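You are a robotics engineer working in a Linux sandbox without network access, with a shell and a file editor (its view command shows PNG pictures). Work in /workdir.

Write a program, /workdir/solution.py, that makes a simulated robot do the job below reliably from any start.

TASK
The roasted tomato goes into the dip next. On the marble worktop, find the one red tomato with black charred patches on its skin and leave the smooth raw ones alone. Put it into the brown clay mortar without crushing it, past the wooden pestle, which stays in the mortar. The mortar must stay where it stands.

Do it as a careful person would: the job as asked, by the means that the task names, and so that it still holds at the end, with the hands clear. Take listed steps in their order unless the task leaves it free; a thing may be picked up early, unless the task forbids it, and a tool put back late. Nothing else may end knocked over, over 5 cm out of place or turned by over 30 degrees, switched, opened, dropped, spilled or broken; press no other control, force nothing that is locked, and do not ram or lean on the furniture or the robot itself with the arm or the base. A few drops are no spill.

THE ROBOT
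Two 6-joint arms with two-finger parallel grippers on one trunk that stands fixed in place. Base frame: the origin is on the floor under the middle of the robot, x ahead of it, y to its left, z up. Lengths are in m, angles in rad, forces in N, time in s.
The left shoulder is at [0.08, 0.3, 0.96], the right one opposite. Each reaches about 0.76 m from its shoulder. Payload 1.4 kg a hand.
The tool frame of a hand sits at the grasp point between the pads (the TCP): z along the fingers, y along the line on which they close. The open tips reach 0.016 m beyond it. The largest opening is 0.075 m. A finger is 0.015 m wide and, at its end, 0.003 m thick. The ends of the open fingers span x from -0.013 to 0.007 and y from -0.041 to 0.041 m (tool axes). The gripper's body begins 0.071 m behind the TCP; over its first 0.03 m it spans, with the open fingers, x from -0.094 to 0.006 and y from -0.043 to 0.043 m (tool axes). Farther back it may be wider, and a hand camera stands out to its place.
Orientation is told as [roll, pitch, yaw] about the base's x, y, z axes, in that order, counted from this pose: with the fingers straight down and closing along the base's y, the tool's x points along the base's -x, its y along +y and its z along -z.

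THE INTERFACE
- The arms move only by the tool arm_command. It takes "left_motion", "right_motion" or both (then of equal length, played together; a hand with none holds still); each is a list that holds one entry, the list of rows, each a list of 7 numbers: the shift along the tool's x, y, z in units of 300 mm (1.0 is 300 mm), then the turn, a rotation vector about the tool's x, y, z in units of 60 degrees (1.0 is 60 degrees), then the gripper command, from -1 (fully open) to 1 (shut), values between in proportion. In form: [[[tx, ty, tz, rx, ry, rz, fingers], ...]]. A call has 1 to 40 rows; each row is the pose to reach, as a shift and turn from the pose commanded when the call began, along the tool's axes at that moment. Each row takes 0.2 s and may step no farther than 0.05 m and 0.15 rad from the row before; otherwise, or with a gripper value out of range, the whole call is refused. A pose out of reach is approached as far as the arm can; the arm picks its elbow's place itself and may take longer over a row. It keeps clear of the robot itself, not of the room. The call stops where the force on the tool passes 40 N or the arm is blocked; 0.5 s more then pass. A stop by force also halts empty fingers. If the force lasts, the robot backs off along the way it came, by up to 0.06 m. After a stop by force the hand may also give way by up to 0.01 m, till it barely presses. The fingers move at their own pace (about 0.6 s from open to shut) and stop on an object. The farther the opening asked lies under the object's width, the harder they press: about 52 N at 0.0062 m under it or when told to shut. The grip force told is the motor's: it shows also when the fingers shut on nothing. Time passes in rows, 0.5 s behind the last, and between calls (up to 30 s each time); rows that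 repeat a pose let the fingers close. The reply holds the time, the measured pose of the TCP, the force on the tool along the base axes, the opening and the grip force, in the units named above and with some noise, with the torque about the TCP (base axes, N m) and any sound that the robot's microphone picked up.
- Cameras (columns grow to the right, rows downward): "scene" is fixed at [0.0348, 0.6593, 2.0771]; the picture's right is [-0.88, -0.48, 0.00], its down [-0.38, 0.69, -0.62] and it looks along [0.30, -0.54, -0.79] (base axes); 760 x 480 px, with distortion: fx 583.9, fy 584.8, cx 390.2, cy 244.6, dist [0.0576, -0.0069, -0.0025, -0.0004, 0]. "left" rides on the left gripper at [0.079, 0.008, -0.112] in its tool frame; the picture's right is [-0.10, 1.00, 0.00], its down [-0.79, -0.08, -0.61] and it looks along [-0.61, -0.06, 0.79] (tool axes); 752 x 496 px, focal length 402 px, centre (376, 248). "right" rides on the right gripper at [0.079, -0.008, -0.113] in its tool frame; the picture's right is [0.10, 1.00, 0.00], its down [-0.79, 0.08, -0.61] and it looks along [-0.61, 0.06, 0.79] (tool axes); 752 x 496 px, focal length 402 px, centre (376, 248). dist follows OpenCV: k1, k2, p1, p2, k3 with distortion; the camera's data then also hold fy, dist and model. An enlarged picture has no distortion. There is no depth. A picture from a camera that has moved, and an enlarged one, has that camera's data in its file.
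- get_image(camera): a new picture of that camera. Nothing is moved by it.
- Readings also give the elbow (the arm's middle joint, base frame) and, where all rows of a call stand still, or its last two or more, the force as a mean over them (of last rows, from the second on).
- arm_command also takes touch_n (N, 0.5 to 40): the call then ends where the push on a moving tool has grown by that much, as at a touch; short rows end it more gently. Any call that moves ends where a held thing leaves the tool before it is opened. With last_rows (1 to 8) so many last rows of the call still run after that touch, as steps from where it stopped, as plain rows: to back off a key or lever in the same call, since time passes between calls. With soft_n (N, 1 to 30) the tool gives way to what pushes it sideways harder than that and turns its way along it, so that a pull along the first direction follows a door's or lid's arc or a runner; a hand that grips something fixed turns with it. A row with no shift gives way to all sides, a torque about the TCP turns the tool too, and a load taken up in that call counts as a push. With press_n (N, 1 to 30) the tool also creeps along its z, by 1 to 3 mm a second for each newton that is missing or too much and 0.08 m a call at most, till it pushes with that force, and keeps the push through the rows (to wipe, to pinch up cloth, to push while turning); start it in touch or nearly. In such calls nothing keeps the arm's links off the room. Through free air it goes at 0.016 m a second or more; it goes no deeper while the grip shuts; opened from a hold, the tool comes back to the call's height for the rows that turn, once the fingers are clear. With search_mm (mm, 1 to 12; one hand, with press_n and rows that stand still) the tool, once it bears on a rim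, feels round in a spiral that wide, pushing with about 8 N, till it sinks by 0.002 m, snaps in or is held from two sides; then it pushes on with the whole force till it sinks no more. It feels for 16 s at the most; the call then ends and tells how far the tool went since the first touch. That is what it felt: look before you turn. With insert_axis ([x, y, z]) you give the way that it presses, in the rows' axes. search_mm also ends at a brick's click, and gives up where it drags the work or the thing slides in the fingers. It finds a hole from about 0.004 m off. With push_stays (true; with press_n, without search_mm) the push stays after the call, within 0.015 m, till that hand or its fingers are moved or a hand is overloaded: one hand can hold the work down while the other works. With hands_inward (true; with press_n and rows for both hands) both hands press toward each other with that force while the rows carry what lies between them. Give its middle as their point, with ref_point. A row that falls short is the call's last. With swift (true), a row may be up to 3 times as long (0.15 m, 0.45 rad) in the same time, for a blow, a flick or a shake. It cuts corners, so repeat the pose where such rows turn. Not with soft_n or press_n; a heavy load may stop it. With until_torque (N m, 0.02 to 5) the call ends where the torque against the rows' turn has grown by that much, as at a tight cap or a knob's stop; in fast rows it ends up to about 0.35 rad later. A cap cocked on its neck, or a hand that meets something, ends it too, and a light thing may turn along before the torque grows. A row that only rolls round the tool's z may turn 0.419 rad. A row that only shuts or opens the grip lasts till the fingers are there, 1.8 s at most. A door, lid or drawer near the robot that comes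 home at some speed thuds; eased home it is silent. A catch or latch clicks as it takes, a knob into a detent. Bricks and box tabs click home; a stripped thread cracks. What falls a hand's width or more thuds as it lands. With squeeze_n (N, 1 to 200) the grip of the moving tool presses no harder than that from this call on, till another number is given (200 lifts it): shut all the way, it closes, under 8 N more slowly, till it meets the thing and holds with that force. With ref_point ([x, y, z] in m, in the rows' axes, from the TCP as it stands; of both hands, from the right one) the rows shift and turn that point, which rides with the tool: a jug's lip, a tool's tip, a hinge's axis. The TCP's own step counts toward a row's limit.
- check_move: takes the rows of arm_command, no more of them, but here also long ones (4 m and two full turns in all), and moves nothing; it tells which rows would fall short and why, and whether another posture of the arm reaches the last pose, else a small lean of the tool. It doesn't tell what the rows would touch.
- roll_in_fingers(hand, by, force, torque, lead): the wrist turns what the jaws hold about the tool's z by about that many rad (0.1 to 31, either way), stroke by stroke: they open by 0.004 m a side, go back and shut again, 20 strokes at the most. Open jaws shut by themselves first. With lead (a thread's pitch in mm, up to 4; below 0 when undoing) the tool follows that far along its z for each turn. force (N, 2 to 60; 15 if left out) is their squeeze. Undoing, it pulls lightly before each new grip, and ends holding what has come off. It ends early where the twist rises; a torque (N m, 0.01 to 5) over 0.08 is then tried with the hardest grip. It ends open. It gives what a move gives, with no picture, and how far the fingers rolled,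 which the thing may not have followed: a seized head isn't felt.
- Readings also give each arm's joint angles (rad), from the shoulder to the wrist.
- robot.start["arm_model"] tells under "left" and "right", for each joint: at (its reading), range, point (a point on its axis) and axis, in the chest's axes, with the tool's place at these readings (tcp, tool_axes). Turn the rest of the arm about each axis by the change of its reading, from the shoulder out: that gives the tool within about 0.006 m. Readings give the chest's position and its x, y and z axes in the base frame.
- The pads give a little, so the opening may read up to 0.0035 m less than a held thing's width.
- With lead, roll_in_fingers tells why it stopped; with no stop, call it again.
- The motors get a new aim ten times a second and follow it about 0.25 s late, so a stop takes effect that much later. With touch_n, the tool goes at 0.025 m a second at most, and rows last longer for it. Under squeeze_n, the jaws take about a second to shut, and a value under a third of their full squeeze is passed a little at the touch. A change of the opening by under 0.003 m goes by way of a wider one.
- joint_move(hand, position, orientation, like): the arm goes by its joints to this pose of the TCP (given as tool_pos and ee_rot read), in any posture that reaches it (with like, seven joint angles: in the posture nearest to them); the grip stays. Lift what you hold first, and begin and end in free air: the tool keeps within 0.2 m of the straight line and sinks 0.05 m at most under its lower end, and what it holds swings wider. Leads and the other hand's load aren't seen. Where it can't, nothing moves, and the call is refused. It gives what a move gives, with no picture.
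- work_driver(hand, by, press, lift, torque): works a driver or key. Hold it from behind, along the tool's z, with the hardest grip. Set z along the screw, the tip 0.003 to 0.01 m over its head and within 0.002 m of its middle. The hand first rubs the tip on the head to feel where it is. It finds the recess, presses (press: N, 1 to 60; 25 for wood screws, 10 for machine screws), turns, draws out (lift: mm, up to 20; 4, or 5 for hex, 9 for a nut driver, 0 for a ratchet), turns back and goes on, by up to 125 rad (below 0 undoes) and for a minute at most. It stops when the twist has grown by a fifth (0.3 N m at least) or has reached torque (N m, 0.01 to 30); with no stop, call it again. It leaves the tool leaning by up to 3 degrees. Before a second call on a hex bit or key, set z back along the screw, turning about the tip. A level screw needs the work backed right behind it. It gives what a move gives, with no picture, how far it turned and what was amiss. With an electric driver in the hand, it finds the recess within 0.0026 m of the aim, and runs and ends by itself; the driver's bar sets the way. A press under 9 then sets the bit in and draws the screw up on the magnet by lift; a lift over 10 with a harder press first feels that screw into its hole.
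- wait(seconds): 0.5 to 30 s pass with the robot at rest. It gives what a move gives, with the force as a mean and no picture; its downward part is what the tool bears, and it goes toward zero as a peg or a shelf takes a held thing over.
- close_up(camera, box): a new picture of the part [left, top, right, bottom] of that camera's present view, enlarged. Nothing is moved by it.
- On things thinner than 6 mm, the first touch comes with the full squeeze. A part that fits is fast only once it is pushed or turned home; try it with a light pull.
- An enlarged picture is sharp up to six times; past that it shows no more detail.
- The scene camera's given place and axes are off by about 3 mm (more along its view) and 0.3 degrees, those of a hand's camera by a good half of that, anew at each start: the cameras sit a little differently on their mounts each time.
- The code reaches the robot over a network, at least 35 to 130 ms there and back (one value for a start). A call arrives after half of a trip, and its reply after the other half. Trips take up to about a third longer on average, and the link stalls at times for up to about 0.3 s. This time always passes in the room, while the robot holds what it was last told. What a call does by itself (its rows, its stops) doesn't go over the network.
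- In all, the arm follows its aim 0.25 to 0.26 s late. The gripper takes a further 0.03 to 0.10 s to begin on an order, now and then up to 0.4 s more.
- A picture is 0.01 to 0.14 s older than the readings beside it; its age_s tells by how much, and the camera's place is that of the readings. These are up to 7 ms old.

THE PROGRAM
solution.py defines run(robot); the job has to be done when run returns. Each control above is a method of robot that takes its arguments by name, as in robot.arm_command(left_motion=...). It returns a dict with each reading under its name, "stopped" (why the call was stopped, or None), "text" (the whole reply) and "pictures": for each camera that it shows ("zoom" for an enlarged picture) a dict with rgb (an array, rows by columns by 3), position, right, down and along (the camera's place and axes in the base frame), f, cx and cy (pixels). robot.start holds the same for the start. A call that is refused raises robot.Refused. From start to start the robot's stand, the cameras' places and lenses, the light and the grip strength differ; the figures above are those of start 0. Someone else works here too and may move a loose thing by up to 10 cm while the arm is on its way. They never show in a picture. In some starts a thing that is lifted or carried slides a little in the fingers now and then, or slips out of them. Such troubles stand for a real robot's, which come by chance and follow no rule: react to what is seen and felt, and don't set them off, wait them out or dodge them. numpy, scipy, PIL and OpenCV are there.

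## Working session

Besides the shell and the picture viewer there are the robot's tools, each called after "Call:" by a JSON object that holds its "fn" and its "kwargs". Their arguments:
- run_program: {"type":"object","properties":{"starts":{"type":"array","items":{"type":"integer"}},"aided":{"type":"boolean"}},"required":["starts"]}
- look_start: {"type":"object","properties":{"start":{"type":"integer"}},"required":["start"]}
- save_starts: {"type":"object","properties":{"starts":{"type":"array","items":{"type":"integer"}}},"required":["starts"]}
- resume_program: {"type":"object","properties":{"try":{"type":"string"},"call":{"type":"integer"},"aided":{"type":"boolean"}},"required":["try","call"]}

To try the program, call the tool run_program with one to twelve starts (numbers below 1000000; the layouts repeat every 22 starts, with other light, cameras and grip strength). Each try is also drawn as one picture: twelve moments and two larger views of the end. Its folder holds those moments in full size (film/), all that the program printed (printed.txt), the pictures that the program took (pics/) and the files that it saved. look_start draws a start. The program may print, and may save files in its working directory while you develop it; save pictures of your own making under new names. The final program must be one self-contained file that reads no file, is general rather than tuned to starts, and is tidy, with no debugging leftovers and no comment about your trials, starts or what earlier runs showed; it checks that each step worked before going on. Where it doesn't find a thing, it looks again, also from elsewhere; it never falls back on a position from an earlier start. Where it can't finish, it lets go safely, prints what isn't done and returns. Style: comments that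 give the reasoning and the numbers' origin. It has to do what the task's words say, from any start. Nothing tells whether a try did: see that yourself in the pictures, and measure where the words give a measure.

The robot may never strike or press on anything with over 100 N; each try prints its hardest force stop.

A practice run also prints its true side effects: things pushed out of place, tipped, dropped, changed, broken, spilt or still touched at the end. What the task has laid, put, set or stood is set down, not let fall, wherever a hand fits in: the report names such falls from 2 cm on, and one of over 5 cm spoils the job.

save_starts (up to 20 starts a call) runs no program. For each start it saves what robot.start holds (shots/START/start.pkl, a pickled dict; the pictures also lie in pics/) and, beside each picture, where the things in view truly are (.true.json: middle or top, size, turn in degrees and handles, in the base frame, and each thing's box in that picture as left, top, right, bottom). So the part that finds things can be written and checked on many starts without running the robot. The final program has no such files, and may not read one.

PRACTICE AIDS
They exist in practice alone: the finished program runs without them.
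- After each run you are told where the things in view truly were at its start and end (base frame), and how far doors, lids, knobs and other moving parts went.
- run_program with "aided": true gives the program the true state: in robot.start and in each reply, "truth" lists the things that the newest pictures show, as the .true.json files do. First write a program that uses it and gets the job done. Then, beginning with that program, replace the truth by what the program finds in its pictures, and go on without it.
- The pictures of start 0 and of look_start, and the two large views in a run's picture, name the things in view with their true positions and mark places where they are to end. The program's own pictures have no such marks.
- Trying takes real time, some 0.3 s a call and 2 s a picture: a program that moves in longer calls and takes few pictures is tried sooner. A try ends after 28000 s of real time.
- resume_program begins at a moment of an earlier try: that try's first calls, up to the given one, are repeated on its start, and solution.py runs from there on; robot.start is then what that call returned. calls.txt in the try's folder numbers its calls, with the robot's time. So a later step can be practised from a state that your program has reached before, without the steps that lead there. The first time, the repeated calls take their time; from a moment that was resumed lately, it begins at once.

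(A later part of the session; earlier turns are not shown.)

```bash
cd /workdir; md5sum solution.py runs/029_start1000/solution.py runs/030_start1021/solution.py; python - <<'E'
import glob,cv2,numpy as np
T=[]
for d in sorted(glob.glob('runs/029_*')+glob.glob('runs/030_*')):
    im=cv2.imread(sorted(glob.glob(d+'/pics/*_right.png'))[-1]);im=cv2.resize(im,(300,198),interpolation=cv2.INTER_AREA)
    cv2.putText(im,d[-4:],(4,18),0,0.6,(0,255,255),2);T.append(im)
T+=[T[0]*0]*(25-len(T))
cv2.imwrite('view/final_looks.png',np.vstack([np.hstack(T[i:i+5]) for i in range(0,25,5)]))
E
cat runs/030_start1018/calls.txt | sed -n 14,40p
```

```text
505853c43d6b50a2027ab193477b7be2  solution.py
505853c43d6b50a2027ab193477b7be2  runs/029_start1000/solution.py
505853c43d6b50a2027ab193477b7be2  runs/030_start1021/solution.py
14 18.3 s get_image
15 20.3 s arm_command
16 20.4 s get_image
17 21.8 s arm_command
18 21.8 s get_image
19 23.1 s arm_command
20 23.2 s get_image
21 24.6 s arm_command
22 24.7 s get_image
23 28.6 s arm_command
24 28.7 s get_image
25 32.9 s arm_command
26 33.9 s arm_command
27 40.7 s arm_command
28 40.7 s get_image
29 41.0 s close_up
30 41.9 s get_image
31 42.0 s close_up
32 48.9 s arm_command
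33 48.9 s get_image
34 51.1 s arm_command
35 51.2 s get_image
36 53.2 s arm_command
37 53.3 s get_image
38 54.6 s arm_command
39 54.6 s get_image
40 55.7 s arm_command
```

View /workdir/view/final_looks.png

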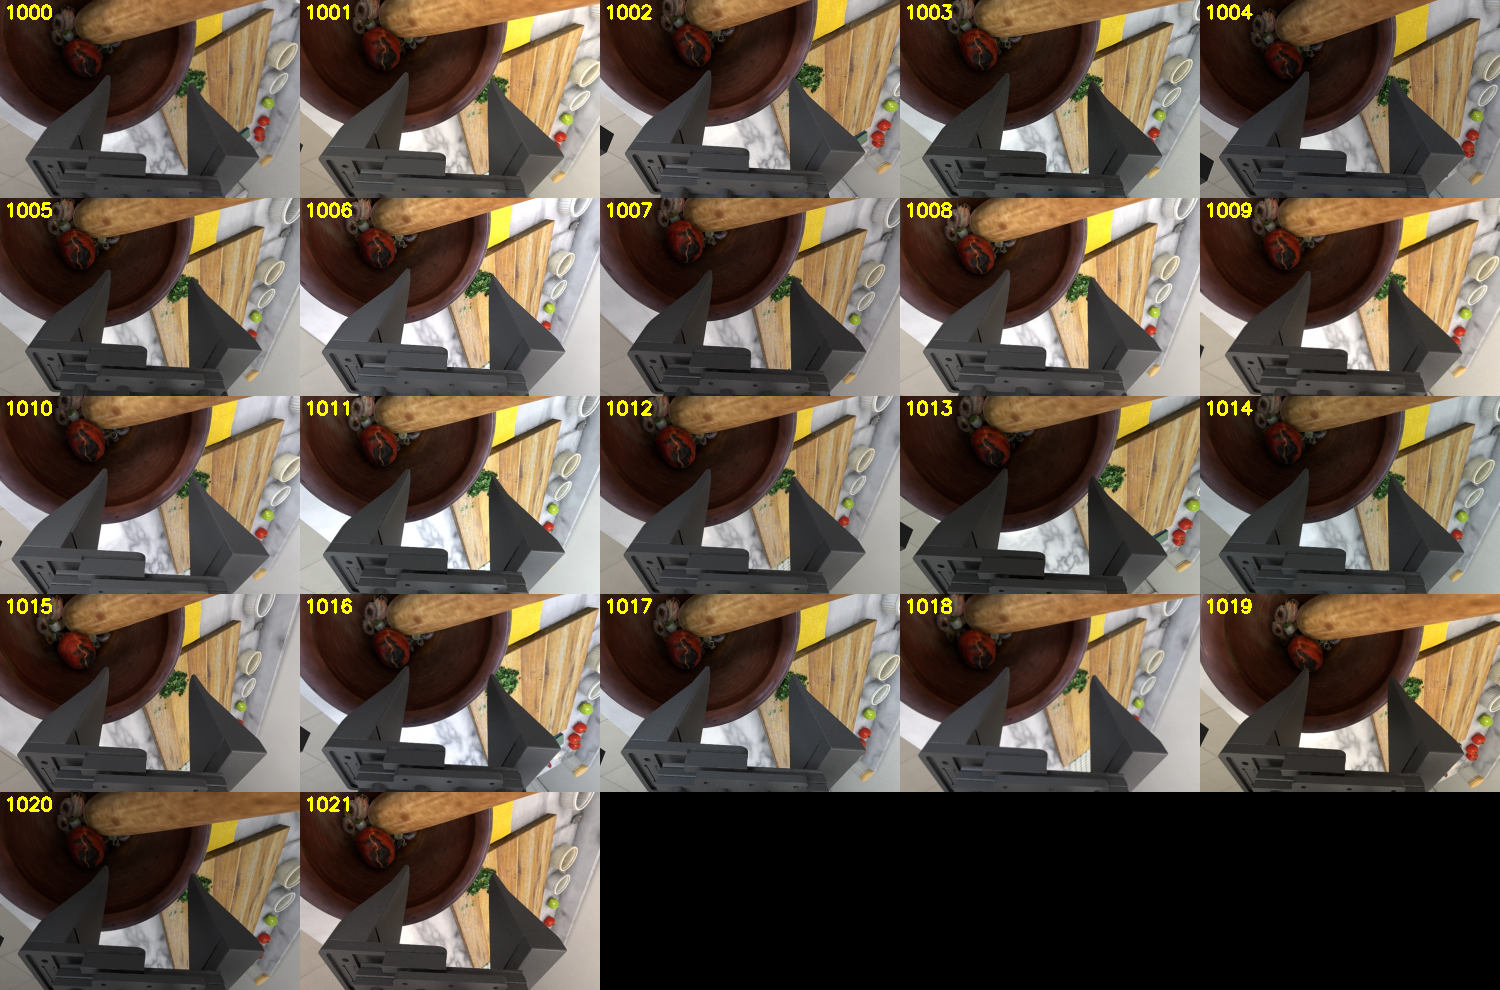

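View /workdir/runs/030_start1018/film.png

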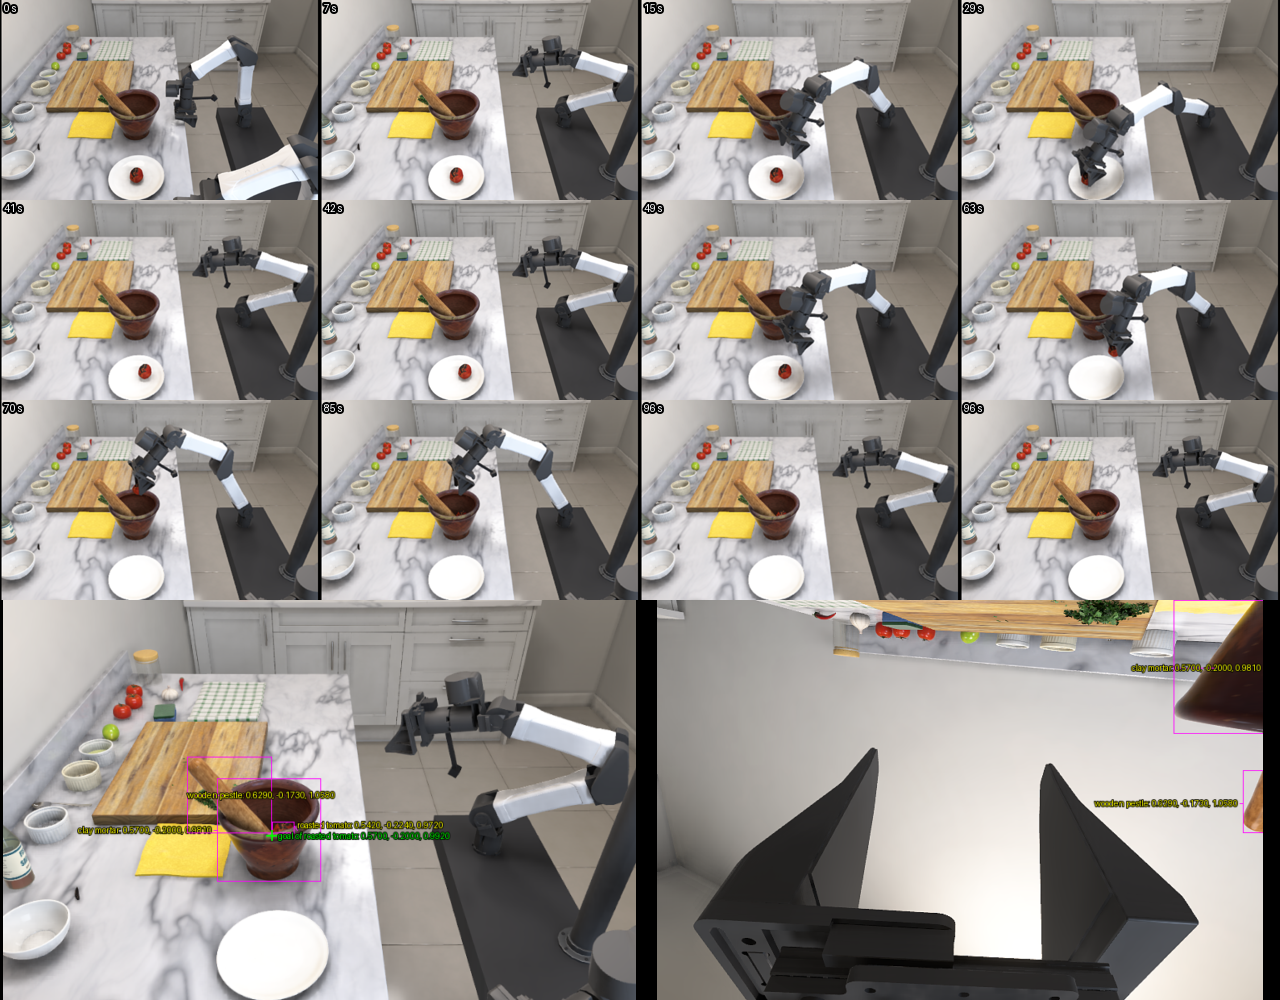

